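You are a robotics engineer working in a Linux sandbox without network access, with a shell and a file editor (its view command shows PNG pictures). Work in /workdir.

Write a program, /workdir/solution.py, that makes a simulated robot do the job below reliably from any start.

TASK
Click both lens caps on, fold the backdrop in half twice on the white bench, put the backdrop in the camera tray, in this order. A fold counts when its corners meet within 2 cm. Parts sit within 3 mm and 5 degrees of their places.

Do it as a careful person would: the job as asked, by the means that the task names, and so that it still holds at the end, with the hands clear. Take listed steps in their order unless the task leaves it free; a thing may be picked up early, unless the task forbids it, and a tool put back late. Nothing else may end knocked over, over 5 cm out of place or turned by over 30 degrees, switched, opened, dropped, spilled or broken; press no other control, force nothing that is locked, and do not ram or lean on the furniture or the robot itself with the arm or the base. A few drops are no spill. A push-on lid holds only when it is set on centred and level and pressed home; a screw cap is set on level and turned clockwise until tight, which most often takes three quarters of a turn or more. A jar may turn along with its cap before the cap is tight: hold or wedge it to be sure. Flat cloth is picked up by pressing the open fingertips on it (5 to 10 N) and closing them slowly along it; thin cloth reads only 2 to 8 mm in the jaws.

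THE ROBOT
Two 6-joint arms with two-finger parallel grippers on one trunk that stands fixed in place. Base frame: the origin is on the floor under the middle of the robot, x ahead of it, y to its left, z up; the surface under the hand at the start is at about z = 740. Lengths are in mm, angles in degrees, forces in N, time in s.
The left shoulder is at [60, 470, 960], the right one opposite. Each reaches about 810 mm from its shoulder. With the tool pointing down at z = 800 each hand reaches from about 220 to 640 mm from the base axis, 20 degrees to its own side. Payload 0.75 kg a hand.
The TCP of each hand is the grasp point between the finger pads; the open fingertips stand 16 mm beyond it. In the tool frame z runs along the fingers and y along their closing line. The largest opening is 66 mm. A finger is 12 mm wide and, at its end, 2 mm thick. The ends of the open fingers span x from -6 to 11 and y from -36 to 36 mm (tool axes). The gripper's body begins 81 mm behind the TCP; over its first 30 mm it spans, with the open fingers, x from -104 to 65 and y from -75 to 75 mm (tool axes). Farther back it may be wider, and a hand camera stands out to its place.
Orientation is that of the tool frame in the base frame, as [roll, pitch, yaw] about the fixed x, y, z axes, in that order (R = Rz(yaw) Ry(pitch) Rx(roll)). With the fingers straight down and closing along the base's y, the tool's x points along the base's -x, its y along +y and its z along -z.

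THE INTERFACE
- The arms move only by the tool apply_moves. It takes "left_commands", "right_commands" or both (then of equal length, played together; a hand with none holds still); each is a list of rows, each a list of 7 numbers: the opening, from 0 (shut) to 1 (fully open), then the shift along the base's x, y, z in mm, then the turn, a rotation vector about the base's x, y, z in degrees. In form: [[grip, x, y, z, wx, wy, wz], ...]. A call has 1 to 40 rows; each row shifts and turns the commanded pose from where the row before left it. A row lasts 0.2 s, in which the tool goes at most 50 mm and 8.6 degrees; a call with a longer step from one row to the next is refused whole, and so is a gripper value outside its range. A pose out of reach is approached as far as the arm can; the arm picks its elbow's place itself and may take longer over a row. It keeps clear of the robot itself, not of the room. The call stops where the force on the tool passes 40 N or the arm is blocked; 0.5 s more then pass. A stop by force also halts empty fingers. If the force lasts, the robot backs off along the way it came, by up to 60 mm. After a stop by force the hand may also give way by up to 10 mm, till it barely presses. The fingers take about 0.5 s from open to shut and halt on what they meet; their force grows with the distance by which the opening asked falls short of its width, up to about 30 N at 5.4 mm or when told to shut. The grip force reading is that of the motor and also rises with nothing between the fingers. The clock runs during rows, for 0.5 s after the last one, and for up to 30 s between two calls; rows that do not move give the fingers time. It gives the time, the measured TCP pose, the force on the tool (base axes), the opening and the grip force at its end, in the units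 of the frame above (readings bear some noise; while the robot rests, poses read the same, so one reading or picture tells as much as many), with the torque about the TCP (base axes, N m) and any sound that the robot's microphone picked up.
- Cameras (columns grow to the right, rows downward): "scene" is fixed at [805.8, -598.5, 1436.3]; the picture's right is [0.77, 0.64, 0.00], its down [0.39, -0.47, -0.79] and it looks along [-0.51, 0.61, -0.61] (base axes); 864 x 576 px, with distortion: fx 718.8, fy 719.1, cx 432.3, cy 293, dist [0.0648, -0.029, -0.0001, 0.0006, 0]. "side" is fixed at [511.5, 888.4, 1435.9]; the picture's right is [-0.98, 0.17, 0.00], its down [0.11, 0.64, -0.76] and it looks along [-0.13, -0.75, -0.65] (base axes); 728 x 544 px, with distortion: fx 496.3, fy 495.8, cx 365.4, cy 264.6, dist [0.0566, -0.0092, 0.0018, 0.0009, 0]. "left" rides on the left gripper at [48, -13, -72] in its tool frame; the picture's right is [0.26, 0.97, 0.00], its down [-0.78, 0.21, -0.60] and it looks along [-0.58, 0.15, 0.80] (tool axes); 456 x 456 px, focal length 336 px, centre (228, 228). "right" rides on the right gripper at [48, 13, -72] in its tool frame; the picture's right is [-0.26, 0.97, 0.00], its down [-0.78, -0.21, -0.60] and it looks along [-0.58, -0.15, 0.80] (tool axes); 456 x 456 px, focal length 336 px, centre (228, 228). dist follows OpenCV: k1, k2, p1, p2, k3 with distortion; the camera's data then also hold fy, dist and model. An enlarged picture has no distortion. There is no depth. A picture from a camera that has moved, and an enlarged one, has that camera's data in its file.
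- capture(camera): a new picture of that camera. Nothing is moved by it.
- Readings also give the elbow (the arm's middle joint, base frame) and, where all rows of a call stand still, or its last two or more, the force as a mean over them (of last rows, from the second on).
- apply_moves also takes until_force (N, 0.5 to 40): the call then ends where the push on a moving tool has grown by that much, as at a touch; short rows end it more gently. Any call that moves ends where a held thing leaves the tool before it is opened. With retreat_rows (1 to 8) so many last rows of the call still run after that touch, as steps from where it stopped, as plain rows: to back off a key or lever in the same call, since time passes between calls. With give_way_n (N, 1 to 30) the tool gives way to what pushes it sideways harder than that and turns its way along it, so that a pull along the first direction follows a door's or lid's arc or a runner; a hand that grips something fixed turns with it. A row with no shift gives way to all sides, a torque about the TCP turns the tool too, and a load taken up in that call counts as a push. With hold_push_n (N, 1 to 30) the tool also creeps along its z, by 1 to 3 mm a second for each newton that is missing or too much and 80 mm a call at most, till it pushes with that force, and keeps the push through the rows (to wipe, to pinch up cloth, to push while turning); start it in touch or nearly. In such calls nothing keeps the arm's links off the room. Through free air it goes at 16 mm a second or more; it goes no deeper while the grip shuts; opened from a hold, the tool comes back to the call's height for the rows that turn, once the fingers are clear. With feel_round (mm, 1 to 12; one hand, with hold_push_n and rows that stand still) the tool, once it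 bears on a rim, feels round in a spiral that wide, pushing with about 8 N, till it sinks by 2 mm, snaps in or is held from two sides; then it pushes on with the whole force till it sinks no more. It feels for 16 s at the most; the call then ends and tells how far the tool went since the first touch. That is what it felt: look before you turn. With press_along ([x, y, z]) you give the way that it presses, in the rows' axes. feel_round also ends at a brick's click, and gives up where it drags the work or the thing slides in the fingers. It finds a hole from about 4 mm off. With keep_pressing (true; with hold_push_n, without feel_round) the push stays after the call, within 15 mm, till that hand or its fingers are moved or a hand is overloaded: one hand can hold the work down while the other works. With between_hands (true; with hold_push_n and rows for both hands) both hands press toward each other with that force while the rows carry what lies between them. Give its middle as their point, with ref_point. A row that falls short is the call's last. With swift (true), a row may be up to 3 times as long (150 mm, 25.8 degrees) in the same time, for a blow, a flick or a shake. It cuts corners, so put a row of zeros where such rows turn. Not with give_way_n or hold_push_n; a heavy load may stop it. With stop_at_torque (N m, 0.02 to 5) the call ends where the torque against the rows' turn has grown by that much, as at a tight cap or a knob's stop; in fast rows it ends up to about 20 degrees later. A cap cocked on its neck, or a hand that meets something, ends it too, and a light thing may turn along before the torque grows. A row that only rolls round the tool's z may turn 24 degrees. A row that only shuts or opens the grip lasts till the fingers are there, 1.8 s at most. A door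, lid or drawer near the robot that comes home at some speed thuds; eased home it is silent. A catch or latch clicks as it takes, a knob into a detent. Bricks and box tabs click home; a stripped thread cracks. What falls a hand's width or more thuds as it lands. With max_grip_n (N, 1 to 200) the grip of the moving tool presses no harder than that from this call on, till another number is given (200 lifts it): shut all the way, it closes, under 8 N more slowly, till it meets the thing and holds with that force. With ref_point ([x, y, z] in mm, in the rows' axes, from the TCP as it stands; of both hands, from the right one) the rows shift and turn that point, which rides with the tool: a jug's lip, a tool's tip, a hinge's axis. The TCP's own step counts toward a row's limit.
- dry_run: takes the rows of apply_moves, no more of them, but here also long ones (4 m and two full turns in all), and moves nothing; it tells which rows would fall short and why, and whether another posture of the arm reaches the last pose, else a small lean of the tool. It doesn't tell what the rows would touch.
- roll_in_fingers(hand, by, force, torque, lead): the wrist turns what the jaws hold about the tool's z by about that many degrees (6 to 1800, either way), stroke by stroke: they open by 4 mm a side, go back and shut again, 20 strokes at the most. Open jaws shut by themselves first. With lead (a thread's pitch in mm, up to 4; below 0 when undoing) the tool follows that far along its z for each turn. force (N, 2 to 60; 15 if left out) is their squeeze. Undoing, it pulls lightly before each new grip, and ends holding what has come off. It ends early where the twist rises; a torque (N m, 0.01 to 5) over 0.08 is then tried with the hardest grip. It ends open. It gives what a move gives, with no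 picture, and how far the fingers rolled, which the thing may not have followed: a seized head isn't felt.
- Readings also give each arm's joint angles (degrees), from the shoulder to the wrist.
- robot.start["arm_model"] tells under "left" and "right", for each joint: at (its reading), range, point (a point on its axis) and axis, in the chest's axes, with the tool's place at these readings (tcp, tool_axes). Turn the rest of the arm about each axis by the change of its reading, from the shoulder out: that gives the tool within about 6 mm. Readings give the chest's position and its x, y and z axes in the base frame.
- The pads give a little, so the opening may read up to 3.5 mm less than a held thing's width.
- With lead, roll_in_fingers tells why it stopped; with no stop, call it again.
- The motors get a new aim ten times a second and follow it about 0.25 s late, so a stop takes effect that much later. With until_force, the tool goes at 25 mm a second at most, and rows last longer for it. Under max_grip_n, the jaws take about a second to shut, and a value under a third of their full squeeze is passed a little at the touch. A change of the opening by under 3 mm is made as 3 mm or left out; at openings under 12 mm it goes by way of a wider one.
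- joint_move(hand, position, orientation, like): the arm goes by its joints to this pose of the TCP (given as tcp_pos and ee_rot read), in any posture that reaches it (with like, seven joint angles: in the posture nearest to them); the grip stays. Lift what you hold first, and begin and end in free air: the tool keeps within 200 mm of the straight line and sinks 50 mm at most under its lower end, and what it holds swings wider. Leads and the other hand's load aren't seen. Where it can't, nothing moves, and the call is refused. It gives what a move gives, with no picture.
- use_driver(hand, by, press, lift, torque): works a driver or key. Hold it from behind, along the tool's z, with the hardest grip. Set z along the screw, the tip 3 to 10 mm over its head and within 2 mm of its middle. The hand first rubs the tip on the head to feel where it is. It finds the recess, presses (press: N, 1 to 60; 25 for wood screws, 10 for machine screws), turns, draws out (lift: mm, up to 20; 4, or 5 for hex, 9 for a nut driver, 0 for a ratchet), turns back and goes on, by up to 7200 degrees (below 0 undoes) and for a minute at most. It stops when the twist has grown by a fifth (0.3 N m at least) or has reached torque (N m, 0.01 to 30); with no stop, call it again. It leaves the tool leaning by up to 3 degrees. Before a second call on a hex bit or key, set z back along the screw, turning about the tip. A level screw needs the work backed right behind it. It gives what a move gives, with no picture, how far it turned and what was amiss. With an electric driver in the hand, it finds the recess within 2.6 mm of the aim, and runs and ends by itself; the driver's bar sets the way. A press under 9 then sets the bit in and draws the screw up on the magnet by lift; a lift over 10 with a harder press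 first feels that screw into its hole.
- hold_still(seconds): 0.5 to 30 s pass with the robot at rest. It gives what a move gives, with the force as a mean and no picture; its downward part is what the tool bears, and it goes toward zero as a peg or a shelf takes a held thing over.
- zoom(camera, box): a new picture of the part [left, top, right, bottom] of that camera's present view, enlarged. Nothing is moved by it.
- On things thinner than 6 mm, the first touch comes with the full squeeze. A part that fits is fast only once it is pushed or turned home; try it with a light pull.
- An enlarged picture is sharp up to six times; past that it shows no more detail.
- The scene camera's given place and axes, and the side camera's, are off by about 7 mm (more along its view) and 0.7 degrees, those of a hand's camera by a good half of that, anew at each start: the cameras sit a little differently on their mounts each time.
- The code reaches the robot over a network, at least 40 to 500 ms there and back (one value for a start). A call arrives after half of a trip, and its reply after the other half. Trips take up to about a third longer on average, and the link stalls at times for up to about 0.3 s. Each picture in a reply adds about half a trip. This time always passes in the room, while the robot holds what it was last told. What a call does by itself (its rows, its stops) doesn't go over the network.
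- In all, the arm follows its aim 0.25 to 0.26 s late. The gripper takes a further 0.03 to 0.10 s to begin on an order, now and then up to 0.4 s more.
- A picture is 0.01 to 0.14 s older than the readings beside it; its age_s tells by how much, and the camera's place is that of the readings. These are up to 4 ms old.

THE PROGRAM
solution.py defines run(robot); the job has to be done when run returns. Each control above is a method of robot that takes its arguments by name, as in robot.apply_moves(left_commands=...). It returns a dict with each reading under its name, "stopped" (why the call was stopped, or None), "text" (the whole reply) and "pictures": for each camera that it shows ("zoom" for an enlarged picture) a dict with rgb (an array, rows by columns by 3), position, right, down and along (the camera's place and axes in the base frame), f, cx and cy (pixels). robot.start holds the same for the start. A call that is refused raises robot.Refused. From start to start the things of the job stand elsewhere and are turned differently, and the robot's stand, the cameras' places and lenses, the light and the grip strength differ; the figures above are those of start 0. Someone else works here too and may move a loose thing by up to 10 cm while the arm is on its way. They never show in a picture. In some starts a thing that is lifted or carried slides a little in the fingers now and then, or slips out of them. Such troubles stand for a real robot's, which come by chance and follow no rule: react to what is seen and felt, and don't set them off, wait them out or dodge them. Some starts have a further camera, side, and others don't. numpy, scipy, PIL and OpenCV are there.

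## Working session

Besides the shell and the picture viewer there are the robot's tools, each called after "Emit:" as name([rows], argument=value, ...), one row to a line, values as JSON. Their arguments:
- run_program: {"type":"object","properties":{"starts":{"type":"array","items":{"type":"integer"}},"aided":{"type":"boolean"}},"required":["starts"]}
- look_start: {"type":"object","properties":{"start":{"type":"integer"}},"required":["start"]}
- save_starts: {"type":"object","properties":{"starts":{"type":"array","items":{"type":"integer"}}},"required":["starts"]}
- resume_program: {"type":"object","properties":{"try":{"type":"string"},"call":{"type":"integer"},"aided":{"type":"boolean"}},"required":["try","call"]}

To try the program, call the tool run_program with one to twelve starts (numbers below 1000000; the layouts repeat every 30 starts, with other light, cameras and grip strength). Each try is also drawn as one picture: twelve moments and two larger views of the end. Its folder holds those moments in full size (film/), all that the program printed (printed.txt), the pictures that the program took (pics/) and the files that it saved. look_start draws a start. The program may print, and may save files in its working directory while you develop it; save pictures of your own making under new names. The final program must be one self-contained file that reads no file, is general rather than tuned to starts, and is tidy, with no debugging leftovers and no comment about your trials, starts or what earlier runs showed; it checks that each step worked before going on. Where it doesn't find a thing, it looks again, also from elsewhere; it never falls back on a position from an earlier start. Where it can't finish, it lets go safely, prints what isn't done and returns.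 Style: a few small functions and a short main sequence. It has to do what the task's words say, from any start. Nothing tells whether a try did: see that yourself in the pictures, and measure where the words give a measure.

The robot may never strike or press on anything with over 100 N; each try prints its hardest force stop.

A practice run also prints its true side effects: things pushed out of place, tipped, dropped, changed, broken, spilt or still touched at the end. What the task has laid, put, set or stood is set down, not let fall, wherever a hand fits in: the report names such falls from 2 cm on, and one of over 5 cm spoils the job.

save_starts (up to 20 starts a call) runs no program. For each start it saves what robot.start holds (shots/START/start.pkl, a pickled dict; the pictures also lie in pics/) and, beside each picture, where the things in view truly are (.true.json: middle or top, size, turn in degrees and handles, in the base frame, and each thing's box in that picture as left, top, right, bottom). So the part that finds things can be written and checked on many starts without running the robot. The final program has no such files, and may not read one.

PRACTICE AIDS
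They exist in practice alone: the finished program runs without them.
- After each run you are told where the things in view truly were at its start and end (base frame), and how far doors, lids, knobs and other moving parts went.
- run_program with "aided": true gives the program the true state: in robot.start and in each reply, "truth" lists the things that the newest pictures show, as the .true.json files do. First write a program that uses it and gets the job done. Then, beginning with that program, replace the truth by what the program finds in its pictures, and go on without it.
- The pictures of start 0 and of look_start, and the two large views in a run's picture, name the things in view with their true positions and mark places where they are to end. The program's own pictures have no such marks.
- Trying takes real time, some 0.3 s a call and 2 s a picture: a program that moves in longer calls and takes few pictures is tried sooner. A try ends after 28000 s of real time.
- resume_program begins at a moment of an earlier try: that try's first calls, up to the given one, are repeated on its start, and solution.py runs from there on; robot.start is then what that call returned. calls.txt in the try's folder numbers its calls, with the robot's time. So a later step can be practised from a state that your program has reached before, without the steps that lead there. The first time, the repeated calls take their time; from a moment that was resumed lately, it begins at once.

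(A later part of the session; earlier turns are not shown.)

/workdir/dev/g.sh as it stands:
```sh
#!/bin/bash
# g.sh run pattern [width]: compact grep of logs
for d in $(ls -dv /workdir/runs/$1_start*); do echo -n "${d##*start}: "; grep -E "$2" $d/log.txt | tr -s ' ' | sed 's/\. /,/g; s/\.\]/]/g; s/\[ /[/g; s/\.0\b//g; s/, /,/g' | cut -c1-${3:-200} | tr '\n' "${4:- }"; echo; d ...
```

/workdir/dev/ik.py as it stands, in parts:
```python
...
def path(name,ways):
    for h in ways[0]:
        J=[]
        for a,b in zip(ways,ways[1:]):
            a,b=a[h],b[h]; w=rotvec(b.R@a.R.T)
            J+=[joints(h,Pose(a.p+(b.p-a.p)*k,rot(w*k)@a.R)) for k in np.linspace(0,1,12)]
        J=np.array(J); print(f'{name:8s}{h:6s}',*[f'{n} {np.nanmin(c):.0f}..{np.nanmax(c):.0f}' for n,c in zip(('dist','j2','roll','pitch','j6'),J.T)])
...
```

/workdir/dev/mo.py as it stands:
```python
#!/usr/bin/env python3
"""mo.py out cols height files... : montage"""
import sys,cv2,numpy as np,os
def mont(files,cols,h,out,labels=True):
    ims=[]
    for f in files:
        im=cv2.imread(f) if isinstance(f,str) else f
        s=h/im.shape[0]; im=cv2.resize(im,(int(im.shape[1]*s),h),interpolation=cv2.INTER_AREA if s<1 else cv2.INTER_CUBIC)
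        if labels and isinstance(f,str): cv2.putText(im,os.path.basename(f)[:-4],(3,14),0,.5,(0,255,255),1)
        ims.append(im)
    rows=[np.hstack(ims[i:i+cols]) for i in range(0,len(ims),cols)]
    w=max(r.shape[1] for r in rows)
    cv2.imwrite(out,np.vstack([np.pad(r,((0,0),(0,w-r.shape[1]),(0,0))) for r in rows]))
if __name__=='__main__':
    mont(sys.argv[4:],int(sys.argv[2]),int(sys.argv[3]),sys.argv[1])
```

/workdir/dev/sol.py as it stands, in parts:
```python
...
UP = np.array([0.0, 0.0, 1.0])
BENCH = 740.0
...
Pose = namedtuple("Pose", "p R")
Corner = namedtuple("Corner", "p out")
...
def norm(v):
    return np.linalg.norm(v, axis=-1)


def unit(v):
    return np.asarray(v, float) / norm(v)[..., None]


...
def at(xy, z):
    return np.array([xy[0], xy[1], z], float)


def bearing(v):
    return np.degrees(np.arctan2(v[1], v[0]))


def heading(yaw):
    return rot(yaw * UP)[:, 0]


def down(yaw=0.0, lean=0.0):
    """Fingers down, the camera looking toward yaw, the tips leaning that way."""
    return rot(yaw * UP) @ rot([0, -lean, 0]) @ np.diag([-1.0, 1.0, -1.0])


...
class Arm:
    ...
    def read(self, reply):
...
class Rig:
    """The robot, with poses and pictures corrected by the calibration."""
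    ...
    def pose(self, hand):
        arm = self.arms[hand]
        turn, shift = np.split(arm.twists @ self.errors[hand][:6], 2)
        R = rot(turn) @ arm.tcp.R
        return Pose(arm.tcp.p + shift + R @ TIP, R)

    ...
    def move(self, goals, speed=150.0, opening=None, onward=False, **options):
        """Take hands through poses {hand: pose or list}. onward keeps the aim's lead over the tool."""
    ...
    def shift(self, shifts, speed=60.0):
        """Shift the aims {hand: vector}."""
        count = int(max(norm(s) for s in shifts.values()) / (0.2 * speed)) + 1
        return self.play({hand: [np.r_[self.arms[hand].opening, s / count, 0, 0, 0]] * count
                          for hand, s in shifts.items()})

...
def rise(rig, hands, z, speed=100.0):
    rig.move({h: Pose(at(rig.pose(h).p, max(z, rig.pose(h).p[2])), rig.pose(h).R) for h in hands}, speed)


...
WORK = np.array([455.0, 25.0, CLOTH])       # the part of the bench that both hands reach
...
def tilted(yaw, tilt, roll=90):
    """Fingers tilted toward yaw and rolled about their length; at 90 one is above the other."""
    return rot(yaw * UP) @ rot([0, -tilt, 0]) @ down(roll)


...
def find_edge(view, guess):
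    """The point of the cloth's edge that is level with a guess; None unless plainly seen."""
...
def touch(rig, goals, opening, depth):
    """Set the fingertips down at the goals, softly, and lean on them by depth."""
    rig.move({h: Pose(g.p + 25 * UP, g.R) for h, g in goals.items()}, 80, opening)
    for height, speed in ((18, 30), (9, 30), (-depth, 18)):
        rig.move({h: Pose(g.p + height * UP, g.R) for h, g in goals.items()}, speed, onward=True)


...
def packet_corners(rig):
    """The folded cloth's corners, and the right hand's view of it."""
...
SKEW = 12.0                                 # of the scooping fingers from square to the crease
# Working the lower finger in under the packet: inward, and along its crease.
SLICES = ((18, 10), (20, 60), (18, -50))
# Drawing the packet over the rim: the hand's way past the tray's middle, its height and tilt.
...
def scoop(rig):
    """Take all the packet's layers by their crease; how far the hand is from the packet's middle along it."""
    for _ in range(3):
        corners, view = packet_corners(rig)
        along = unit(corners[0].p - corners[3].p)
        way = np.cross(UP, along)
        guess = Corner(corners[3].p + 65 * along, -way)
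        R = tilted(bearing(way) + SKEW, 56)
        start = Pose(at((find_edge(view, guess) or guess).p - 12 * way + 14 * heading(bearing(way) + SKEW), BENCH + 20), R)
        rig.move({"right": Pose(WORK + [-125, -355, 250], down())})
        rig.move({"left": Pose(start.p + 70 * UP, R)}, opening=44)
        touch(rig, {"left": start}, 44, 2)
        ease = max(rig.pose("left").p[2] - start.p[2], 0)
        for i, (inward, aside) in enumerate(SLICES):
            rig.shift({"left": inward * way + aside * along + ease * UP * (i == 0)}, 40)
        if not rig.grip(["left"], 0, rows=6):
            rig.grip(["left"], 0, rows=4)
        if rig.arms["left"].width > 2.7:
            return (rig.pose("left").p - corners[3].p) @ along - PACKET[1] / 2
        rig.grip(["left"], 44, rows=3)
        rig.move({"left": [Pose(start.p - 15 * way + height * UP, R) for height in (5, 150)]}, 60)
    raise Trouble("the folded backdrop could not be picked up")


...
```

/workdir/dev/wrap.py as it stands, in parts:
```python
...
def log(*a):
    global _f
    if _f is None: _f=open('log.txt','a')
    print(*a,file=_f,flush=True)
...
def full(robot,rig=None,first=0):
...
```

```bash
cd /workdir; python3 - <<'E'
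s=open('dev/sol.py').read()
def rep(a,b):
    global s
    assert s.count(a)==1,a
    s=s.replace(a,b)
rep("""# Working the lower finger in under the packet: inward, and along its crease.
SLICES = ((18, 10), (20, 60), (18, -50))""","""# Working the lower finger in under the packet: inward, along its crease, and up where the arm sags as it turns back.
SLICES = ((18, 10, 0), (20, 60, 0), (2, -6, 4), (16, -44, 0))""")
rep("""        for i, (inward, aside) in enumerate(SLICES):
            rig.shift({"left": inward * way + aside * along + ease * UP * (i == 0)}, 40)""","""        for i, (inward, aside, up) in enumerate(SLICES):
            rig.shift({"left": inward * way + aside * along + (up + ease * (i == 0)) * UP}, 40)""")
open('dev/sol.py','w').write(s)
E
cat > solution.py <<'E'
import sys; sys.path.insert(0,'/workdir/dev')
from wrap import *
def note(rig,tag,ok):
    a=rig.arms['left']; log('SL',tag,'ok' if ok else 'STOP','z',rig.pose('left').p[2].round(1),'lag',a.tcp.p-a.aim.p,'F',a.force,int(norm(a.force)))
_sh=Rig.shift
def sh(rig,s,*a):
    r=_sh(rig,s,*a)
    if G.get('tag'): note(rig,G['tag'],r)
    return r
Rig.shift=sh
_sc=sol.scoop
def sc(rig):
    corners, view = sol.packet_corners(rig)
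    along = unit(corners[0].p - corners[3].p); way = np.cross(UP, along)
    guess = Corner(corners[3].p + 65 * along, -way); R = tilted(bearing(way) + SKEW, 56)
    start = Pose(at((find_edge(view, guess) or guess).p - 82 * way + 14 * heading(bearing(way) + SKEW), BENCH + 20), R)
    rig.move({"right": Pose(WORK + [-125, -355, 250], down())})
    for up in (0,4,8):
        rig.move({"left": Pose(start.p + 70 * UP, R)}, opening=44)
        sol.touch(rig, {"left": start}, 44, 2)
        ease = max(rig.pose("left").p[2] - start.p[2], 0); G['tag']=f'bare{up}'
        for i, (inward, aside,u) in enumerate(((18, 10,0), (20, 60,0), (2, -6,up),(7,-18,0),(9,-26,0))):
            rig.shift({"left": inward * way + aside * along + (u+ease * (i == 0)) * UP}, 40)
        G['tag']=None
        rise(rig,['left'],BENCH+90)
    rig.move({"left": Pose(WORK + [-75, 125, 230], down(-30))})
    G['tag']='real'; r=_sc(rig); G['tag']=None; return r
sol.scoop=sc
def run(robot): full(robot)
E
```

```text
(no output)
```

Emit:
run_program(starts=[156,159,141,147,152,135], aided=true)

```text
start 156: the program ran to its end; ended at 348 s after 229 calls; force stops 0; side effects: none; picture: runs/074_start156/film.png
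truly, at the start (base frame, mm): lens cap middle [403.0, -166.0, 747.0], turned -87.0 degrees; lens cap middle [341.0, -209.0, 747.0], turned -88.0 degrees; backdrop middle [495.0, 29.0, 751.0], its own corners [[350.0, 154.0, 741.0], [403.0, -125.0, 741.0], [639.0, -96.0, 741.0], [592.0, 188.0, 741.0]], 53% lying open; white bench top [595.0, 470.0, 740.0], turned -90.0 degrees; backdrop tray top [465.0, 405.0, 744.0], turned -90.0 degrees; camera tray middle [465.0, 405.0, 757.0], turned -90.0 degrees
truly, at the end (base frame, mm): lens cap middle [529.0, -290.0, 821.0], turned -138.0 degrees; lens cap middle [461.0, -290.0, 821.0], turned -88.0 degrees; backdrop middle [455.0, 400.0, 749.0], its own corners [[524.0, 306.0, 750.0], [532.0, 303.0, 746.0], [531.0, 301.0, 747.0], [528.0, 307.0, 749.0]], 26% lying open; white bench top [595.0, 470.0, 740.0], turned -90.0 degrees; backdrop tray top [465.0, 405.0, 744.0], turned -90.0 degrees; camera tray middle [465.0, 405.0, 757.0], turned -90.0 degrees; stack tube middle [525.0, 610.0, 790.0], turned -90.0 degrees; test slug middle [395.0, 640.0, 752.0], turned -90.0 degrees; test slug middle [375.0, 720.0, 752.0], turned -90.0 degrees; tube bridge middle [515.0, 710.0, 763.0], turned -95.0 degrees; filter bowl middle [575.0, -630.0, 790.0], turned -90.0 degrees

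start 159: the program ran to its end; ended at 276 s after 225 calls; force stops 0; side effects: none; picture: runs/074_start159/film.png
truly, at the start (base frame, mm): lens cap middle [403.0, -171.0, 747.0], turned -74.0 degrees; lens cap middle [357.0, -245.0, 747.0], turned -126.0 degrees; backdrop middle [495.0, 29.0, 751.0], its own corners [[350.0, 154.0, 741.0], [403.0, -125.0, 741.0], [639.0, -96.0, 741.0], [592.0, 188.0, 741.0]], 53% lying open; white bench top [595.0, 470.0, 740.0], turned -90.0 degrees; backdrop tray top [465.0, 405.0, 744.0], turned -90.0 degrees; camera tray middle [465.0, 405.0, 757.0], turned -90.0 degrees
truly, at the end (base frame, mm): lens cap middle [529.0, -290.0, 821.0], turned -124.0 degrees; lens cap middle [461.0, -290.0, 821.0], turned -125.0 degrees; backdrop middle [456.0, 401.0, 749.0], its own corners [[532.0, 310.0, 750.0], [532.0, 303.0, 747.0], [530.0, 302.0, 747.0], [534.0, 309.0, 748.0]], 27% lying open; white bench top [595.0, 470.0, 740.0], turned -90.0 degrees; backdrop tray top [465.0, 405.0, 744.0], turned -90.0 degrees; camera tray middle [465.0, 405.0, 757.0], turned -90.0 degrees; stack tube middle [525.0, 610.0, 790.0], turned -90.0 degrees; test slug middle [395.0, 640.0, 752.0], turned -90.0 degrees; test slug middle [375.0, 720.0, 752.0], turned -90.0 degrees; tube bridge middle [515.0, 710.0, 763.0], turned -95.0 degrees; filter bowl middle [575.0, -630.0, 790.0], turned -90.0 degrees

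start 141: the program ran to its end; ended at 330 s after 228 calls; force stops 0; side effects: none; picture: runs/074_start141/film.png
truly, at the start (base frame, mm): lens cap middle [489.0, -148.0, 747.0], turned -97.0 degrees; lens cap middle [358.0, -327.0, 747.0], turned -76.0 degrees; backdrop middle [495.0, 29.0, 751.0], its own corners [[350.0, 154.0, 741.0], [403.0, -125.0, 741.0], [639.0, -96.0, 741.0], [592.0, 188.0, 741.0]], 53% lying open; white bench top [595.0, 470.0, 740.0], turned -90.0 degrees; backdrop tray top [465.0, 405.0, 744.0], turned -90.0 degrees; camera tray middle [465.0, 405.0, 757.0], turned -90.0 degrees
truly, at the end (base frame, mm): lens cap middle [529.0, -290.0, 821.0], turned -35.0 degrees; lens cap middle [461.0, -290.0, 821.0], turned -76.0 degrees; backdrop middle [459.0, 402.0, 749.0], its own corners [[530.0, 310.0, 750.0], [536.0, 306.0, 746.0], [535.0, 304.0, 748.0], [538.0, 313.0, 748.0]], 27% lying open; white bench top [595.0, 470.0, 740.0], turned -90.0 degrees; backdrop tray top [465.0, 405.0, 744.0], turned -90.0 degrees; camera tray middle [465.0, 405.0, 757.0], turned -90.0 degrees; stack tube middle [525.0, 610.0, 790.0], turned -90.0 degrees; test slug middle [395.0, 640.0, 752.0], turned -90.0 degrees; test slug middle [375.0, 720.0, 752.0], turned -90.0 degrees; tube bridge middle [515.0, 710.0, 763.0], turned -95.0 degrees; filter bowl middle [575.0, -630.0, 790.0], turned -90.0 degrees

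start 147: the program ran to its end; ended at 276 s after 225 calls; force stops 0; side effects: none; picture: runs/074_start147/film.png
truly, at the start (base frame, mm): lens cap middle [375.0, -175.0, 747.0], turned -75.0 degrees; lens cap middle [371.0, -284.0, 747.0], turned -104.0 degrees; backdrop middle [495.0, 29.0, 751.0], its own corners [[350.0, 154.0, 741.0], [403.0, -125.0, 741.0], [639.0, -96.0, 741.0], [592.0, 188.0, 741.0]], 53% lying open; white bench top [595.0, 470.0, 740.0], turned -90.0 degrees; backdrop tray top [465.0, 405.0, 744.0], turned -90.0 degrees; camera tray middle [465.0, 405.0, 757.0], turned -90.0 degrees
truly, at the end (base frame, mm): lens cap middle [529.0, -290.0, 821.0], turned -85.0 degrees; lens cap middle [461.0, -290.0, 821.0], turned -104.0 degrees; backdrop middle [452.0, 406.0, 749.0], its own corners [[527.0, 315.0, 750.0], [531.0, 311.0, 746.0], [532.0, 310.0, 748.0], [535.0, 320.0, 748.0]], 27% lying open; white bench top [595.0, 470.0, 740.0], turned -90.0 degrees; backdrop tray top [464.0, 406.0, 744.0], turned -90.0 degrees; camera tray middle [464.0, 406.0, 757.0], turned -90.0 degrees; stack tube middle [525.0, 610.0, 790.0], turned -90.0 degrees; test slug middle [395.0, 640.0, 752.0], turned -90.0 degrees; tube bridge middle [515.0, 710.0, 763.0], turned -95.0 degrees; test slug middle [375.0, 720.0, 752.0], turned -90.0 degrees; filter bowl middle [575.0, -630.0, 790.0], turned -90.0 degrees

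start 152: the program ran to its end; ended at 295 s after 226 calls; force stops 0; side effects: none; picture: runs/074_start152/film.png
truly, at the start (base frame, mm): lens cap middle [368.0, -241.0, 747.0], turned -97.0 degrees; lens cap middle [296.0, -319.0, 747.0], turned -55.0 degrees; backdrop middle [495.0, 29.0, 751.0], its own corners [[350.0, 154.0, 741.0], [403.0, -125.0, 741.0], [639.0, -96.0, 741.0], [592.0, 188.0, 741.0]], 53% lying open; white bench top [595.0, 470.0, 740.0], turned -90.0 degrees; backdrop tray top [465.0, 405.0, 744.0], turned -90.0 degrees; camera tray middle [465.0, 405.0, 757.0], turned -90.0 degrees
truly, at the end (base frame, mm): lens cap middle [461.0, -290.0, 821.0], turned -97.0 degrees; lens cap middle [529.0, -290.0, 821.0], turned -56.0 degrees; backdrop middle [462.0, 402.0, 750.0], its own corners [[532.0, 307.0, 750.0], [539.0, 305.0, 746.0], [539.0, 303.0, 748.0], [542.0, 314.0, 749.0]], 26% lying open; white bench top [595.0, 470.0, 740.0], turned -90.0 degrees; backdrop tray top [465.0, 405.0, 744.0], turned -90.0 degrees; camera tray middle [465.0, 405.0, 757.0], turned -90.0 degrees; stack tube middle [525.0, 610.0, 790.0], turned -90.0 degrees; test slug middle [395.0, 640.0, 752.0], turned -90.0 degrees; test slug middle [375.0, 720.0, 752.0], turned -90.0 degrees; tube bridge middle [515.0, 710.0, 763.0], turned -95.0 degrees; filter bowl middle [575.0, -630.0, 790.0], turned -90.0 degrees

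start 135: the program ran to its end; ended at 294 s after 224 calls; force stops 0; side effects: none; picture: runs/074_start135/film.png
truly, at the start (base frame, mm): lens cap middle [468.0, -151.0, 747.0], turned -68.0 degrees; lens cap middle [386.0, -282.0, 747.0], turned -95.0 degrees; backdrop middle [495.0, 29.0, 751.0], its own corners [[350.0, 154.0, 741.0], [403.0, -125.0, 741.0], [639.0, -96.0, 741.0], [592.0, 188.0, 741.0]], 53% lying open; white bench top [595.0, 470.0, 740.0], turned -90.0 degrees; backdrop tray top [465.0, 405.0, 744.0], turned -90.0 degrees; camera tray middle [465.0, 405.0, 757.0], turned -90.0 degrees
truly, at the end (base frame, mm): lens cap middle [529.0, -290.0, 821.0], turned -10.0 degrees; lens cap middle [461.0, -290.0, 821.0], turned -96.0 degrees; backdrop middle [452.0, 405.0, 749.0], its own corners [[526.0, 312.0, 750.0], [529.0, 310.0, 746.0], [530.0, 307.0, 748.0], [530.0, 315.0, 749.0]], 26% lying open; white bench top [595.0, 470.0, 740.0], turned -90.0 degrees; backdrop tray top [465.0, 406.0, 744.0], turned -90.0 degrees; camera tray middle [465.0, 406.0, 757.0], turned -90.0 degrees; stack tube middle [525.0, 610.0, 790.0], turned -90.0 degrees; test slug middle [395.0, 640.0, 752.0], turned -90.0 degrees; test slug middle [375.0, 720.0, 752.0], turned -90.0 degrees; tube bridge middle [515.0, 710.0, 763.0], turned -95.0 degrees; filter bowl middle [575.0, -630.0, 790.0], turned -90.0 degrees
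```

```bash
cd /workdir; python3 - <<'E'
import glob,re,collections
for f in sorted(glob.glob('runs/074*/log.txt')):
    D=collections.defaultdict(list)
    for l in open(f):
        if l.startswith('SL '):
            v=[float(x) for x in re.findall(r'-?\d+\.?\d*',l.split(' z ')[1])]
            D[l.split()[1]].append(f"z{v[0]-740:.0f}/F{v[-1]:.0f}({v[6]:.0f})")
    print(f[9:17],[l.strip() for l in open(f) if l.startswith('W ')])
    for k,v in D.items(): print('   ',k,*v)
E
dev/g.sh 074 '^REP (folded|end)|TROUBLE' 16
```

```text
start135 ['W 7.6 aside -2']
    bare0 z20/F14(8) z21/F16(3) z21/F15(8) z21/F18(7) z21/F20(10)
    bare4 z21/F14(7) z21/F15(3) z21/F9(3) z23/F13(5) z22/F16(6)
    bare8 z20/F13(6) z21/F16(3) z21/F10(2) z28/F13(4) z27/F16(5)
    real z20/F15(7) z21/F15(3) z21/F9(2) z21/F19(7)
start141 ['W 7.8 aside 0']
    bare0 z22/F12(8) z22/F15(3) z23/F16(9) z22/F13(6) z22/F17(7)
    bare4 z22/F13(4) z22/F15(5) z22/F10(4) z25/F12(4) z26/F12(4)
    bare8 z22/F13(8) z22/F15(5) z22/F17(9) z26/F10(5) z26/F12(5)
    real z22/F12(7) z22/F13(1) z24/F12(5) z23/F16(5)
start147 ['W 8.6 aside 2']
    bare0 z20/F12(8) z21/F13(-0) z21/F23(14) z20/F13(7) z20/F21(11)
    bare4 z21/F8(5) z20/F14(2) z20/F13(7) z21/F12(5) z20/F14(5)
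    bare8 z20/F12(7) z21/F15(4) z21/F10(4) z27/F13(5) z26/F14(5)
    real z20/F19(14) z21/F17(3) z20/F9(5) z20/F26(13)
start152 ['W 7.8 aside -3']
    bare0 z21/F14(6) z22/F14(3) z22/F13(4) z22/F17(8) z22/F16(6)
    bare4 z22/F15(5) z22/F14(1) z22/F27(17) z22/F13(5) z22/F16(6)
    bare8 z21/F14(6) z22/F16(2) z22/F14(7) z29/F13(5) z27/F14(5)
    real z22/F13(6) z23/F15(5) z24/F13(5) z25/F17(6)
start156 ['W 7.8 aside -3']
    bare0 z21/F17(8) z21/F16(4) z22/F11(4) z21/F14(7) z21/F21(10)
    bare4 z21/F16(6) z21/F14(0) z21/F24(15) z24/F14(5) z23/F16(6)
    bare8 z21/F15(6) z21/F17(3) z21/F10(5) z28/F15(5) z27/F17(5)
    real z21/F16(4) z21/F16(4) z21/F12(4) z23/F17(5)
start159 ['W 8.7 aside -3']
    bare0 z20/F14(9) z21/F16(3) z21/F12(6) z21/F14(6) z21/F16(6)
    bare4 z20/F14(8) z21/F16(5) z21/F13(8) z21/F14(5) z21/F18(8)
    bare8 z20/F14(8) z21/F15(3) z21/F13(7) z24/F13(5) z25/F14(4)
    real z21/F12(6) z21/F15(-1) z21/F13(6) z23/F16(6)
135: REP folded 14 [[ REP end 8 [[-4,4 
141: REP folded 13 [[ REP end 9 [[-6,5 
147: REP folded 15 [[ REP end 10 [[-4, 
152: REP folded 19 [[ REP end 12 [[-7, 
156: REP folded 8 [[- REP end 9 [[-8,4 
159: REP folded 11 [[ REP end 9 [[1,8] 
```

```bash
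cd /workdir; sed -i 's/(2, -6, 4), (16, -44, 0))/(2, -6, 5), (16, -44, 0))/' dev/sol.py; grep -n -B1 "^SLICES" dev/sol.py; cp dev/sol.py dev/sol_075.py; cp dev/sol.py solution.py; python3 -c "import solution"
```

```text
820-# Working the lower finger in under the packet: inward, along its crease, and up where the arm sags as it turns back.
821:SLICES = ((18, 10, 0), (20, 60, 0), (2, -6, 5), (16, -44, 0))
```

Emit:
run_program(starts=[166,167,168,169,170,171,172,173,174,175,176,177])

```text
start 166: the program ran to its end; ended at 245 s after 183 calls; force stops 0; side effects: none; picture: runs/075_start166/film.png
truly, at the start (base frame, mm): lens cap middle [360.0, -212.0, 747.0], turned -50.0 degrees; lens cap middle [454.0, -191.0, 747.0], turned -67.0 degrees; backdrop middle [495.0, 29.0, 751.0], its own corners [[350.0, 154.0, 741.0], [403.0, -125.0, 741.0], [639.0, -96.0, 741.0], [592.0, 188.0, 741.0]], 53% lying open; white bench top [595.0, 470.0, 740.0], turned -90.0 degrees; backdrop tray top [465.0, 405.0, 744.0], turned -90.0 degrees; camera tray middle [465.0, 405.0, 757.0], turned -90.0 degrees
truly, at the end (base frame, mm): lens cap middle [529.0, -290.0, 821.0], turned -57.0 degrees; lens cap middle [461.0, -290.0, 821.0], turned -16.0 degrees; backdrop middle [463.0, 403.0, 749.0], its own corners [[539.0, 317.0, 750.0], [549.0, 314.0, 746.0], [551.0, 312.0, 748.0], [545.0, 318.0, 749.0]], 27% lying open; white bench top [595.0, 470.0, 740.0], turned -90.0 degrees; backdrop tray top [465.0, 405.0, 744.0], turned -90.0 degrees; camera tray middle [465.0, 405.0, 757.0], turned -90.0 degrees; stack tube middle [525.0, 610.0, 790.0], turned -90.0 degrees; test slug middle [395.0, 640.0, 752.0], turned -90.0 degrees; test slug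 middle [375.0, 720.0, 752.0], turned -90.0 degrees; tube bridge middle [515.0, 710.0, 763.0], turned -95.0 degrees; filter bowl middle [575.0, -630.0, 790.0], turned -90.0 degrees
The lens caps are on, and the backdrop lies folded in the camera tray.

start 167: the program ran to its end; ended at 224 s after 183 calls; force stops 0; side effects: none; picture: runs/075_start167/film.png
truly, at the start (base frame, mm): lens cap middle [319.0, -245.0, 747.0], turned -89.0 degrees; lens cap middle [333.0, -362.0, 747.0], turned -90.0 degrees; backdrop middle [495.0, 29.0, 751.0], its own corners [[350.0, 154.0, 741.0], [403.0, -125.0, 741.0], [639.0, -96.0, 741.0], [592.0, 188.0, 741.0]], 53% lying open; white bench top [595.0, 470.0, 740.0], turned -90.0 degrees; backdrop tray top [465.0, 405.0, 744.0], turned -90.0 degrees; camera tray middle [465.0, 405.0, 757.0], turned -90.0 degrees
truly, at the end (base frame, mm): lens cap middle [529.0, -290.0, 821.0], turned -88.0 degrees; lens cap middle [461.0, -290.0, 821.0], turned -89.0 degrees; backdrop middle [451.0, 403.0, 750.0], its own corners [[522.0, 310.0, 749.0], [528.0, 307.0, 746.0], [527.0, 305.0, 748.0], [528.0, 313.0, 748.0]], 27% lying open; white bench top [595.0, 470.0, 740.0], turned -90.0 degrees; backdrop tray top [464.0, 405.0, 744.0], turned -90.0 degrees; camera tray middle [464.0, 405.0, 757.0], turned -90.0 degrees; stack tube middle [525.0, 610.0, 790.0], turned -90.0 degrees; test slug middle [395.0, 640.0, 752.0], turned -90.0 degrees; tube bridge middle [515.0, 710.0, 763.0], turned -95.0 degrees; test slug middle [375.0, 720.0, 752.0], turned -90.0 degrees; filter bowl middle [575.0, -630.0, 790.0], turned -90.0 degrees
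The lens caps are on, and the backdrop lies folded in the camera tray.

start 168: the program ran to its end; ended at 236 s after 183 calls; force stops 0; side effects: none; picture: runs/075_start168/film.png
truly, at the start (base frame, mm): lens cap middle [309.0, -250.0, 747.0], turned -61.0 degrees; lens cap middle [469.0, -375.0, 747.0], turned -87.0 degrees; backdrop middle [495.0, 29.0, 751.0], its own corners [[350.0, 154.0, 741.0], [403.0, -125.0, 741.0], [639.0, -96.0, 741.0], [592.0, 188.0, 741.0]], 53% lying open; white bench top [595.0, 470.0, 740.0], turned -90.0 degrees; backdrop tray top [465.0, 405.0, 744.0], turned -90.0 degrees; camera tray middle [465.0, 405.0, 757.0], turned -90.0 degrees
truly, at the end (base frame, mm): lens cap middle [529.0, -290.0, 821.0], turned -60.0 degrees; lens cap middle [461.0, -290.0, 821.0], turned -146.0 degrees; backdrop middle [464.0, 400.0, 750.0], its own corners [[535.0, 307.0, 750.0], [547.0, 308.0, 745.0], [544.0, 306.0, 746.0], [541.0, 312.0, 748.0]], 26% lying open; white bench top [595.0, 470.0, 740.0], turned -90.0 degrees; backdrop tray top [465.0, 405.0, 744.0], turned -90.0 degrees; camera tray middle [465.0, 405.0, 757.0], turned -90.0 degrees; stack tube middle [525.0, 610.0, 790.0], turned -90.0 degrees; test slug middle [395.0, 640.0, 752.0], turned -90.0 degrees; tube bridge middle [515.0, 710.0, 763.0], turned -95.0 degrees; test slug middle [375.0, 720.0, 752.0], turned -90.0 degrees; filter bowl middle [575.0, -630.0, 790.0], turned -90.0 degrees
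The lens caps are on, and the backdrop lies folded in the camera tray.

start 169: the program ran to its end; ended at 231 s after 184 calls; force stops 0; side effects: none; picture: runs/075_start169/film.png
truly, at the start (base frame, mm): lens cap middle [465.0, -185.0, 747.0], turned -74.0 degrees; lens cap middle [373.0, -308.0, 747.0], turned -118.0 degrees; backdrop middle [495.0, 29.0, 751.0], its own corners [[350.0, 154.0, 741.0], [403.0, -125.0, 741.0], [639.0, -96.0, 741.0], [592.0, 188.0, 741.0]], 53% lying open; white bench top [595.0, 470.0, 740.0], turned -90.0 degrees; backdrop tray top [465.0, 405.0, 744.0], turned -90.0 degrees
truly, at the end (base frame, mm): lens cap middle [529.0, -290.0, 821.0], turned -25.0 degrees; lens cap middle [461.0, -290.0, 821.0], turned -122.0 degrees; backdrop middle [461.0, 403.0, 750.0], its own corners [[536.0, 316.0, 750.0], [545.0, 312.0, 746.0], [544.0, 311.0, 748.0], [544.0, 318.0, 749.0]], 26% lying open; white bench top [595.0, 470.0, 740.0], turned -90.0 degrees; backdrop tray top [465.0, 405.0, 744.0], turned -90.0 degrees; camera tray middle [465.0, 405.0, 757.0], turned -90.0 degrees; stack tube middle [525.0, 610.0, 790.0], turned -90.0 degrees; test slug middle [395.0, 640.0, 752.0], turned -90.0 degrees; test slug middle [375.0, 720.0, 752.0], turned -90.0 degrees; tube bridge middle [515.0, 710.0, 763.0], turned -95.0 degrees; filter bowl middle [575.0, -630.0, 790.0], turned -90.0 degrees
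The lens caps are on, and the backdrop lies folded in the camera tray.

start 170: the program ran to its end; ended at 235 s after 185 calls; force stops 0; side effects: none; picture: runs/075_start170/film.png
truly, at the start (base frame, mm): lens cap middle [294.0, -271.0, 747.0], turned -56.0 degrees; lens cap middle [353.0, -358.0, 747.0], turned -69.0 degrees; backdrop middle [495.0, 29.0, 751.0], its own corners [[350.0, 154.0, 741.0], [403.0, -125.0, 741.0], [639.0, -96.0, 741.0], [592.0, 188.0, 741.0]], 53% lying open; white bench top [595.0, 470.0, 740.0], turned -90.0 degrees; backdrop tray top [465.0, 405.0, 744.0], turned -90.0 degrees; camera tray middle [465.0, 405.0, 757.0], turned -90.0 degrees
truly, at the end (base frame, mm): lens cap middle [529.0, -290.0, 821.0], turned -56.0 degrees; lens cap middle [461.0, -290.0, 821.0], turned -68.0 degrees; backdrop middle [462.0, 398.0, 749.0], its own corners [[536.0, 309.0, 750.0], [544.0, 306.0, 747.0], [542.0, 301.0, 748.0], [543.0, 308.0, 749.0]], 27% lying open; white bench top [595.0, 470.0, 740.0], turned -90.0 degrees; backdrop tray top [465.0, 405.0, 744.0], turned -90.0 degrees; camera tray middle [465.0, 405.0, 757.0], turned -90.0 degrees; stack tube middle [525.0, 610.0, 790.0], turned -90.0 degrees; test slug middle [395.0, 640.0, 752.0], turned -90.0 degrees; test slug middle [375.0, 720.0, 752.0], turned -90.0 degrees; tube bridge middle [515.0, 710.0, 763.0], turned -95.0 degrees; filter bowl middle [575.0, -630.0, 790.0], turned -90.0 degrees
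The lens caps are on, and the backdrop lies folded in the camera tray.

start 171: the program ran to its end; ended at 361 s after 221 calls; force stops 0; side effects: none; picture: runs/075_start171/film.png
truly, at the start (base frame, mm): lens cap middle [489.0, -148.0, 747.0], turned -97.0 degrees; lens cap middle [358.0, -327.0, 747.0], turned -76.0 degrees; backdrop middle [495.0, 29.0, 751.0], its own corners [[350.0, 154.0, 741.0], [403.0, -125.0, 741.0], [639.0, -96.0, 741.0], [592.0, 188.0, 741.0]], 53% lying open; white bench top [595.0, 470.0, 740.0], turned -90.0 degrees; backdrop tray top [465.0, 405.0, 744.0], turned -90.0 degrees; camera tray middle [465.0, 405.0, 757.0], turned -90.0 degrees
truly, at the end (base frame, mm): lens cap middle [529.0, -290.0, 821.0], turned -33.0 degrees; lens cap middle [461.0, -290.0, 821.0], turned -78.0 degrees; backdrop middle [462.0, 396.0, 749.0], its own corners [[534.0, 306.0, 751.0], [541.0, 303.0, 747.0], [538.0, 293.0, 748.0], [540.0, 304.0, 749.0]], 28% lying open; white bench top [595.0, 470.0, 740.0], turned -90.0 degrees; backdrop tray top [465.0, 405.0, 744.0], turned -90.0 degrees; camera tray middle [465.0, 405.0, 757.0], turned -90.0 degrees; stack tube middle [525.0, 610.0, 790.0], turned -90.0 degrees; test slug middle [395.0, 640.0, 752.0], turned -90.0 degrees; test slug middle [375.0, 720.0, 752.0], turned -90.0 degrees; tube bridge middle [515.0, 710.0, 763.0], turned -95.0 degrees; filter bowl middle [575.0, -630.0, 790.0], turned -90.0 degrees
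The lens caps are on, and the backdrop lies folded in the camera tray.

start 172: the program ran to its end; ended at 232 s after 193 calls; force stops 0; side effects: none; picture: runs/075_start172/film.png
truly, at the start (base frame, mm): lens cap middle [366.0, -177.0, 747.0], turned -69.0 degrees; lens cap middle [370.0, -307.0, 747.0], turned -67.0 degrees; backdrop middle [495.0, 29.0, 751.0], its own corners [[350.0, 154.0, 741.0], [403.0, -125.0, 741.0], [639.0, -96.0, 741.0], [592.0, 188.0, 741.0]], 53% lying open; white bench top [595.0, 470.0, 740.0], turned -90.0 degrees; backdrop tray top [465.0, 405.0, 744.0], turned -90.0 degrees; camera tray middle [465.0, 405.0, 757.0], turned -90.0 degrees
truly, at the end (base frame, mm): lens cap middle [529.0, -290.0, 821.0], turned -69.0 degrees; lens cap middle [461.0, -290.0, 821.0], turned 30.0 degrees; backdrop middle [469.0, 402.0, 749.0], its own corners [[546.0, 314.0, 750.0], [553.0, 315.0, 746.0], [554.0, 310.0, 748.0], [553.0, 317.0, 749.0]], 27% lying open; white bench top [595.0, 470.0, 740.0], turned -90.0 degrees; backdrop tray top [465.0, 405.0, 744.0], turned -90.0 degrees; camera tray middle [465.0, 405.0, 757.0], turned -90.0 degrees; stack tube middle [525.0, 610.0, 790.0], turned -90.0 degrees; test slug middle [395.0, 640.0, 752.0], turned -90.0 degrees; test slug middle [375.0, 720.0, 752.0], turned -90.0 degrees; tube bridge middle [515.0, 710.0, 763.0], turned -95.0 degrees; filter bowl middle [575.0, -630.0, 790.0], turned -90.0 degrees
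The lens caps are on, and the backdrop lies folded in the camera tray.

start 173: the program ran to its end; ended at 291 s after 184 calls; force stops 0; side effects: none; picture: runs/075_start173/film.png
truly, at the start (base frame, mm): lens cap middle [377.0, -188.0, 747.0], turned -100.0 degrees; lens cap middle [295.0, -289.0, 747.0], turned -64.0 degrees; backdrop middle [495.0, 29.0, 751.0], its own corners [[350.0, 154.0, 741.0], [403.0, -125.0, 741.0], [639.0, -96.0, 741.0], [592.0, 188.0, 741.0]], 53% lying open; white bench top [595.0, 470.0, 740.0], turned -90.0 degrees; backdrop tray top [465.0, 405.0, 744.0], turned -90.0 degrees; camera tray middle [465.0, 405.0, 757.0], turned -90.0 degrees
truly, at the end (base frame, mm): lens cap middle [461.0, -290.0, 821.0], turned -101.0 degrees; lens cap middle [529.0, -290.0, 821.0], turned -64.0 degrees; backdrop middle [454.0, 405.0, 750.0], its own corners [[528.0, 313.0, 749.0], [530.0, 308.0, 746.0], [531.0, 306.0, 748.0], [534.0, 315.0, 748.0]], 27% lying open; white bench top [595.0, 470.0, 740.0], turned -90.0 degrees; backdrop tray top [465.0, 405.0, 744.0], turned -90.0 degrees; camera tray middle [465.0, 405.0, 757.0], turned -90.0 degrees; stack tube middle [525.0, 610.0, 790.0], turned -90.0 degrees; test slug middle [395.0, 640.0, 752.0], turned -90.0 degrees; test slug middle [375.0, 720.0, 752.0], turned -90.0 degrees; tube bridge middle [515.0, 710.0, 763.0], turned -95.0 degrees; filter bowl middle [575.0, -630.0, 790.0], turned -90.0 degrees
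The lens caps are on, and the backdrop lies folded in the camera tray.

start 174: the program ran to its end; ended at 306 s after 194 calls; force stops 0; side effects: none; picture: runs/075_start174/film.png
truly, at the start (base frame, mm): lens cap middle [410.0, -165.0, 747.0], turned -57.0 degrees; lens cap middle [333.0, -223.0, 747.0], turned -97.0 degrees; backdrop middle [495.0, 29.0, 751.0], its own corners [[350.0, 154.0, 741.0], [403.0, -125.0, 741.0], [639.0, -96.0, 741.0], [592.0, 188.0, 741.0]], 53% lying open; white bench top [595.0, 470.0, 740.0], turned -90.0 degrees; backdrop tray top [465.0, 405.0, 744.0], turned -90.0 degrees; camera tray middle [465.0, 405.0, 757.0], turned -90.0 degrees
truly, at the end (base frame, mm): lens cap middle [461.0, -290.0, 821.0], turned -117.0 degrees; lens cap middle [529.0, -290.0, 821.0], turned -81.0 degrees; backdrop middle [470.0, 404.0, 749.0], its own corners [[536.0, 305.0, 750.0], [541.0, 305.0, 745.0], [542.0, 306.0, 747.0], [542.0, 307.0, 749.0]], 26% lying open; white bench top [595.0, 470.0, 740.0], turned -90.0 degrees; backdrop tray top [465.0, 405.0, 744.0], turned -90.0 degrees; camera tray middle [465.0, 405.0, 757.0], turned -90.0 degrees; stack tube middle [525.0, 610.0, 790.0], turned -90.0 degrees; test slug middle [395.0, 640.0, 752.0], turned -90.0 degrees; tube bridge middle [515.0, 710.0, 763.0], turned -95.0 degrees; test slug middle [375.0, 720.0, 752.0], turned -90.0 degrees; filter bowl middle [575.0, -630.0, 790.0], turned -90.0 degrees
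The lens caps are on, and the backdrop lies folded in the camera tray.

start 175: the program ran to its end; ended at 277 s after 183 calls; force stops 0; side effects: none; picture: runs/075_start175/film.png
truly, at the start (base frame, mm): lens cap middle [425.0, -196.0, 747.0], turned -76.0 degrees; lens cap middle [329.0, -273.0, 747.0], turned -108.0 degrees; backdrop middle [495.0, 29.0, 751.0], its own corners [[350.0, 154.0, 741.0], [403.0, -125.0, 741.0], [639.0, -96.0, 741.0], [592.0, 188.0, 741.0]], 53% lying open; white bench top [595.0, 470.0, 740.0], turned -90.0 degrees; backdrop tray top [465.0, 405.0, 744.0], turned -90.0 degrees; camera tray middle [465.0, 405.0, 757.0], turned -90.0 degrees
truly, at the end (base frame, mm): lens cap middle [461.0, -290.0, 821.0], turned -55.0 degrees; lens cap middle [529.0, -290.0, 821.0], turned -103.0 degrees; backdrop middle [464.0, 399.0, 749.0], its own corners [[541.0, 314.0, 751.0], [548.0, 312.0, 747.0], [546.0, 303.0, 747.0], [548.0, 312.0, 749.0]], 28% lying open; white bench top [595.0, 470.0, 740.0], turned -90.0 degrees; backdrop tray top [465.0, 405.0, 744.0], turned -90.0 degrees; camera tray middle [465.0, 405.0, 757.0], turned -90.0 degrees; stack tube middle [525.0, 610.0, 790.0], turned -90.0 degrees; test slug middle [395.0, 640.0, 752.0], turned -90.0 degrees; test slug middle [375.0, 720.0, 752.0], turned -90.0 degrees; tube bridge middle [515.0, 710.0, 763.0], turned -95.0 degrees; filter bowl middle [575.0, -630.0, 790.0], turned -90.0 degrees
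The lens caps are on, and the backdrop lies folded in the camera tray.

start 176: the program ran to its end; ended at 258 s after 192 calls; force stops 0; side effects: none; picture: runs/075_start176/film.png
truly, at the start (base frame, mm): lens cap middle [374.0, -193.0, 747.0], turned -104.0 degrees; lens cap middle [318.0, -276.0, 747.0], turned -72.0 degrees; backdrop middle [495.0, 29.0, 751.0], its own corners [[350.0, 154.0, 741.0], [403.0, -125.0, 741.0], [639.0, -96.0, 741.0], [592.0, 188.0, 741.0]], 53% lying open; white bench top [595.0, 470.0, 740.0], turned -90.0 degrees; backdrop tray top [465.0, 405.0, 744.0], turned -90.0 degrees; camera tray middle [465.0, 405.0, 757.0], turned -90.0 degrees
truly, at the end (base frame, mm): lens cap middle [461.0, -290.0, 821.0], turned -104.0 degrees; lens cap middle [529.0, -290.0, 821.0], turned -76.0 degrees; backdrop middle [462.0, 398.0, 750.0], its own corners [[530.0, 303.0, 750.0], [539.0, 303.0, 746.0], [540.0, 300.0, 748.0], [537.0, 304.0, 750.0]], 26% lying open; white bench top [595.0, 470.0, 740.0], turned -90.0 degrees; backdrop tray top [465.0, 405.0, 744.0], turned -90.0 degrees; camera tray middle [465.0, 405.0, 757.0], turned -90.0 degrees; stack tube middle [525.0, 610.0, 790.0], turned -90.0 degrees; test slug middle [395.0, 640.0, 752.0], turned -90.0 degrees; test slug middle [375.0, 720.0, 752.0], turned -90.0 degrees; tube bridge middle [515.0, 710.0, 763.0], turned -95.0 degrees; filter bowl middle [575.0, -630.0, 790.0], turned -90.0 degrees
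The lens caps are on, and the backdrop lies folded in the camera tray.

start 177: the program ran to its end; ended at 263 s after 184 calls; force stops 0; side effects: none; picture: runs/075_start177/film.png
truly, at the start (base frame, mm): lens cap middle [375.0, -175.0, 747.0], turned -75.0 degrees; lens cap middle [371.0, -284.0, 747.0], turned -104.0 degrees; backdrop middle [495.0, 29.0, 751.0], its own corners [[350.0, 154.0, 741.0], [403.0, -125.0, 741.0], [639.0, -96.0, 741.0], [592.0, 188.0, 741.0]], 53% lying open; white bench top [595.0, 470.0, 740.0], turned -90.0 degrees; backdrop tray top [465.0, 405.0, 744.0], turned -90.0 degrees; camera tray middle [465.0, 405.0, 757.0], turned -90.0 degrees
truly, at the end (base frame, mm): lens cap middle [529.0, -290.0, 821.0], turned -83.0 degrees; lens cap middle [461.0, -290.0, 821.0], turned -103.0 degrees; backdrop middle [451.0, 403.0, 749.0], its own corners [[520.0, 307.0, 750.0], [529.0, 307.0, 746.0], [528.0, 305.0, 748.0], [528.0, 313.0, 749.0]], 26% lying open; white bench top [595.0, 470.0, 740.0], turned -90.0 degrees; backdrop tray top [465.0, 405.0, 744.0], turned -90.0 degrees; camera tray middle [465.0, 405.0, 757.0], turned -90.0 degrees; stack tube middle [525.0, 610.0, 790.0], turned -90.0 degrees; test slug middle [395.0, 640.0, 752.0], turned -90.0 degrees; tube bridge middle [515.0, 710.0, 763.0], turned -95.0 degrees; test slug middle [375.0, 720.0, 752.0], turned -90.0 degrees; filter bowl middle [575.0, -630.0, 790.0], turned -90.0 degrees
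The lens caps are on, and the backdrop lies folded in the camera tray.
```

```bash
cd /workdir; for d in runs/075_start*; do echo -n "${d#runs/}:$(grep joint_move $d/calls.txt | awk '{print $1}' | tr '\n' ' ') "; done; echo; cat > solution.py <<'E'
import numpy as np
def run(robot):
    for t in robot.capture(camera="scene").get("truth", []):
        if t["name"] == "backdrop":
            c = np.array(t["own_corners"])
            print("SPREAD", np.linalg.norm(c[:, None] - c, axis=2).max().round(1))
E
python3 dev/mo.py m.png 4 300 $(for d in runs/075_start*; do ls $d/film/*.png | tail -1; done)
```

```text
075_start166:155  075_start167:155  075_start168:155  075_start169:156  075_start170:157  075_start171:193  075_start172:165  075_start173:156  075_start174:166  075_start175:155  075_start176:164  075_start177:156  
```

View /workdir/m.png

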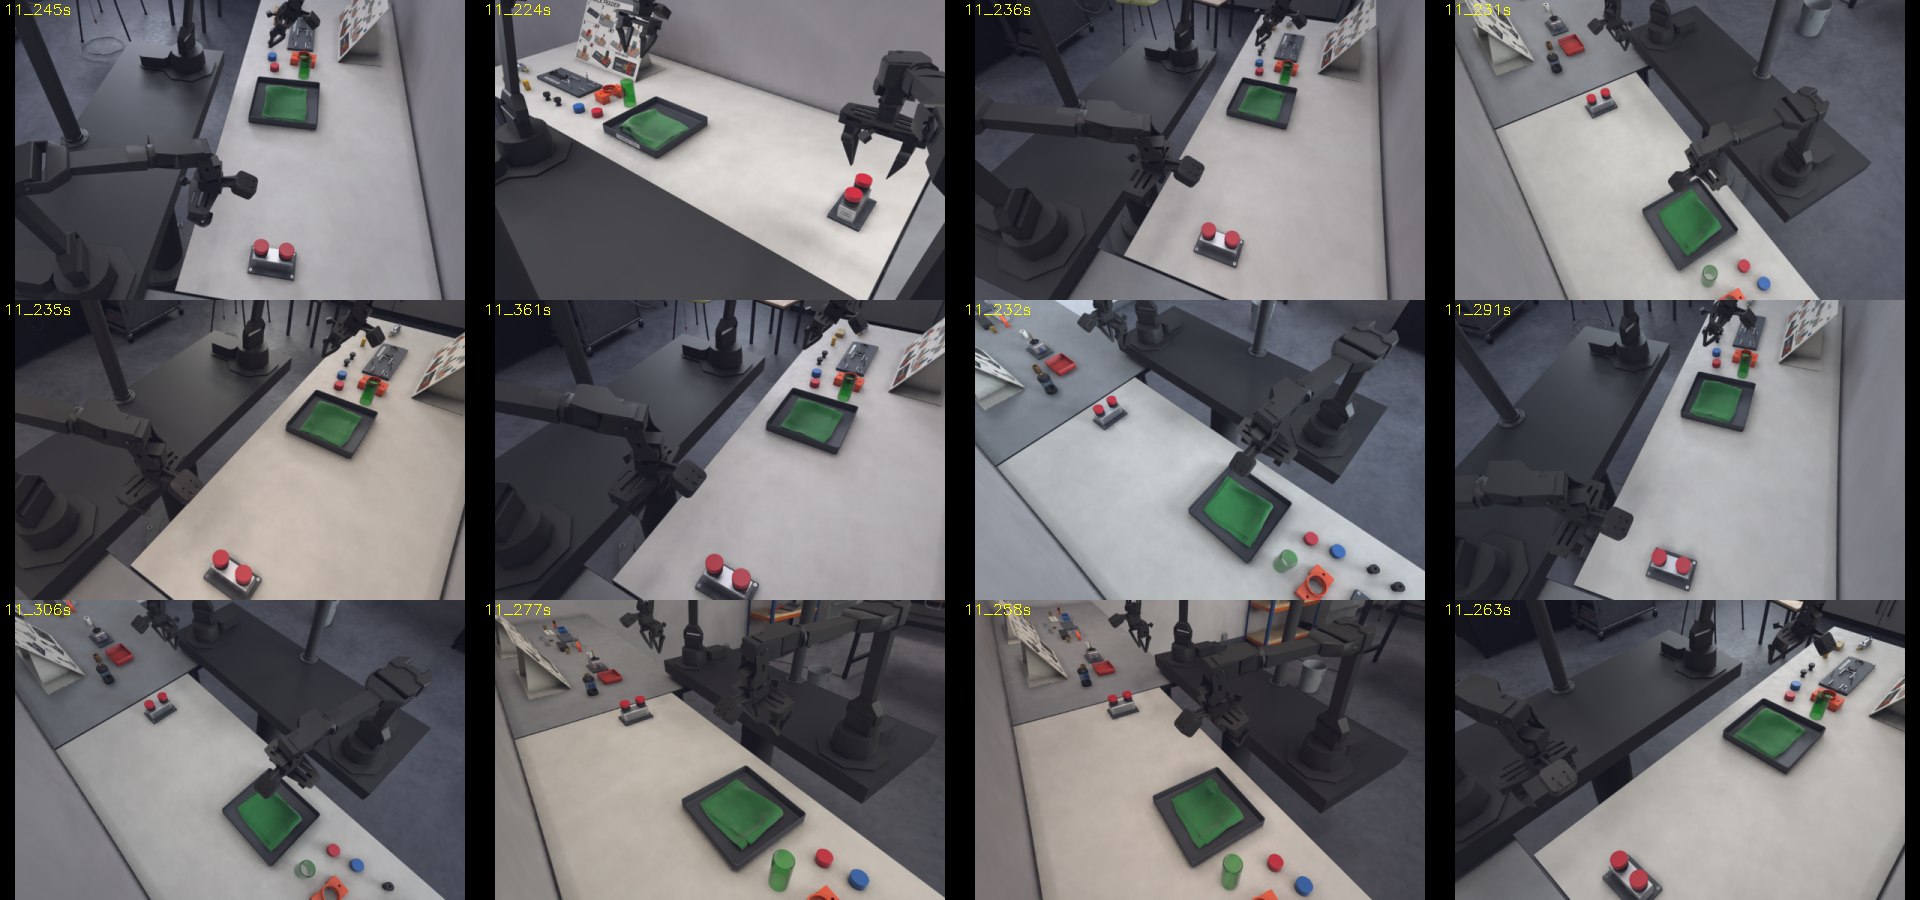

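Emit:
resume_program(try="075_start166", call=155, aided=true)

```text
start 166: the program ran to its end; ended at 194 s after 1 calls; force stops 0; side effects: none; picture: runs/076_start166/film.png
truly, at the start (base frame, mm): lens cap middle [360.0, -212.0, 747.0], turned -50.0 degrees; lens cap middle [454.0, -191.0, 747.0], turned -67.0 degrees; backdrop middle [495.0, 29.0, 751.0], its own corners [[350.0, 154.0, 741.0], [403.0, -125.0, 741.0], [639.0, -96.0, 741.0], [592.0, 188.0, 741.0]], 53% lying open; white bench top [595.0, 470.0, 740.0], turned -90.0 degrees; backdrop tray top [465.0, 405.0, 744.0], turned -90.0 degrees; camera tray middle [465.0, 405.0, 757.0], turned -90.0 degrees
truly, at the end (base frame, mm): lens cap middle [529.0, -290.0, 821.0], turned -57.0 degrees; lens cap middle [461.0, -290.0, 821.0], turned -16.0 degrees; backdrop middle [495.0, -68.0, 745.0], its own corners [[541.0, -177.0, 746.0], [552.0, -172.0, 742.0], [554.0, -178.0, 744.0], [549.0, -173.0, 745.0]], 27% lying open; white bench top [595.0, 470.0, 740.0], turned -90.0 degrees; backdrop tray top [465.0, 405.0, 744.0], turned -90.0 degrees; filter bowl middle [575.0, -630.0, 790.0], turned -90.0 degrees; camera tray middle [465.0, 405.0, 757.0], turned -90.0 degrees
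SPREAD 13.2
```

Emit:
resume_program(try="075_start167", call=155, aided=true)

```text
start 167: the program ran to its end; ended at 181 s after 1 calls; force stops 0; side effects: none; picture: runs/077_start167/film.png
truly, at the start (base frame, mm): lens cap middle [319.0, -245.0, 747.0], turned -89.0 degrees; lens cap middle [333.0, -362.0, 747.0], turned -90.0 degrees; backdrop middle [495.0, 29.0, 751.0], its own corners [[350.0, 154.0, 741.0], [403.0, -125.0, 741.0], [639.0, -96.0, 741.0], [592.0, 188.0, 741.0]], 53% lying open; white bench top [595.0, 470.0, 740.0], turned -90.0 degrees; backdrop tray top [465.0, 405.0, 744.0], turned -90.0 degrees; camera tray middle [465.0, 405.0, 757.0], turned -90.0 degrees
truly, at the end (base frame, mm): lens cap middle [529.0, -290.0, 821.0], turned -88.0 degrees; lens cap middle [461.0, -290.0, 821.0], turned -89.0 degrees; backdrop middle [509.0, -71.0, 745.0], its own corners [[560.0, -180.0, 745.0], [563.0, -173.0, 741.0], [564.0, -179.0, 743.0], [566.0, -175.0, 744.0]], 28% lying open; white bench top [595.0, 470.0, 740.0], turned -90.0 degrees; backdrop tray top [465.0, 405.0, 744.0], turned -90.0 degrees; camera tray middle [465.0, 405.0, 757.0], turned -90.0 degrees
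SPREAD 8.6
```

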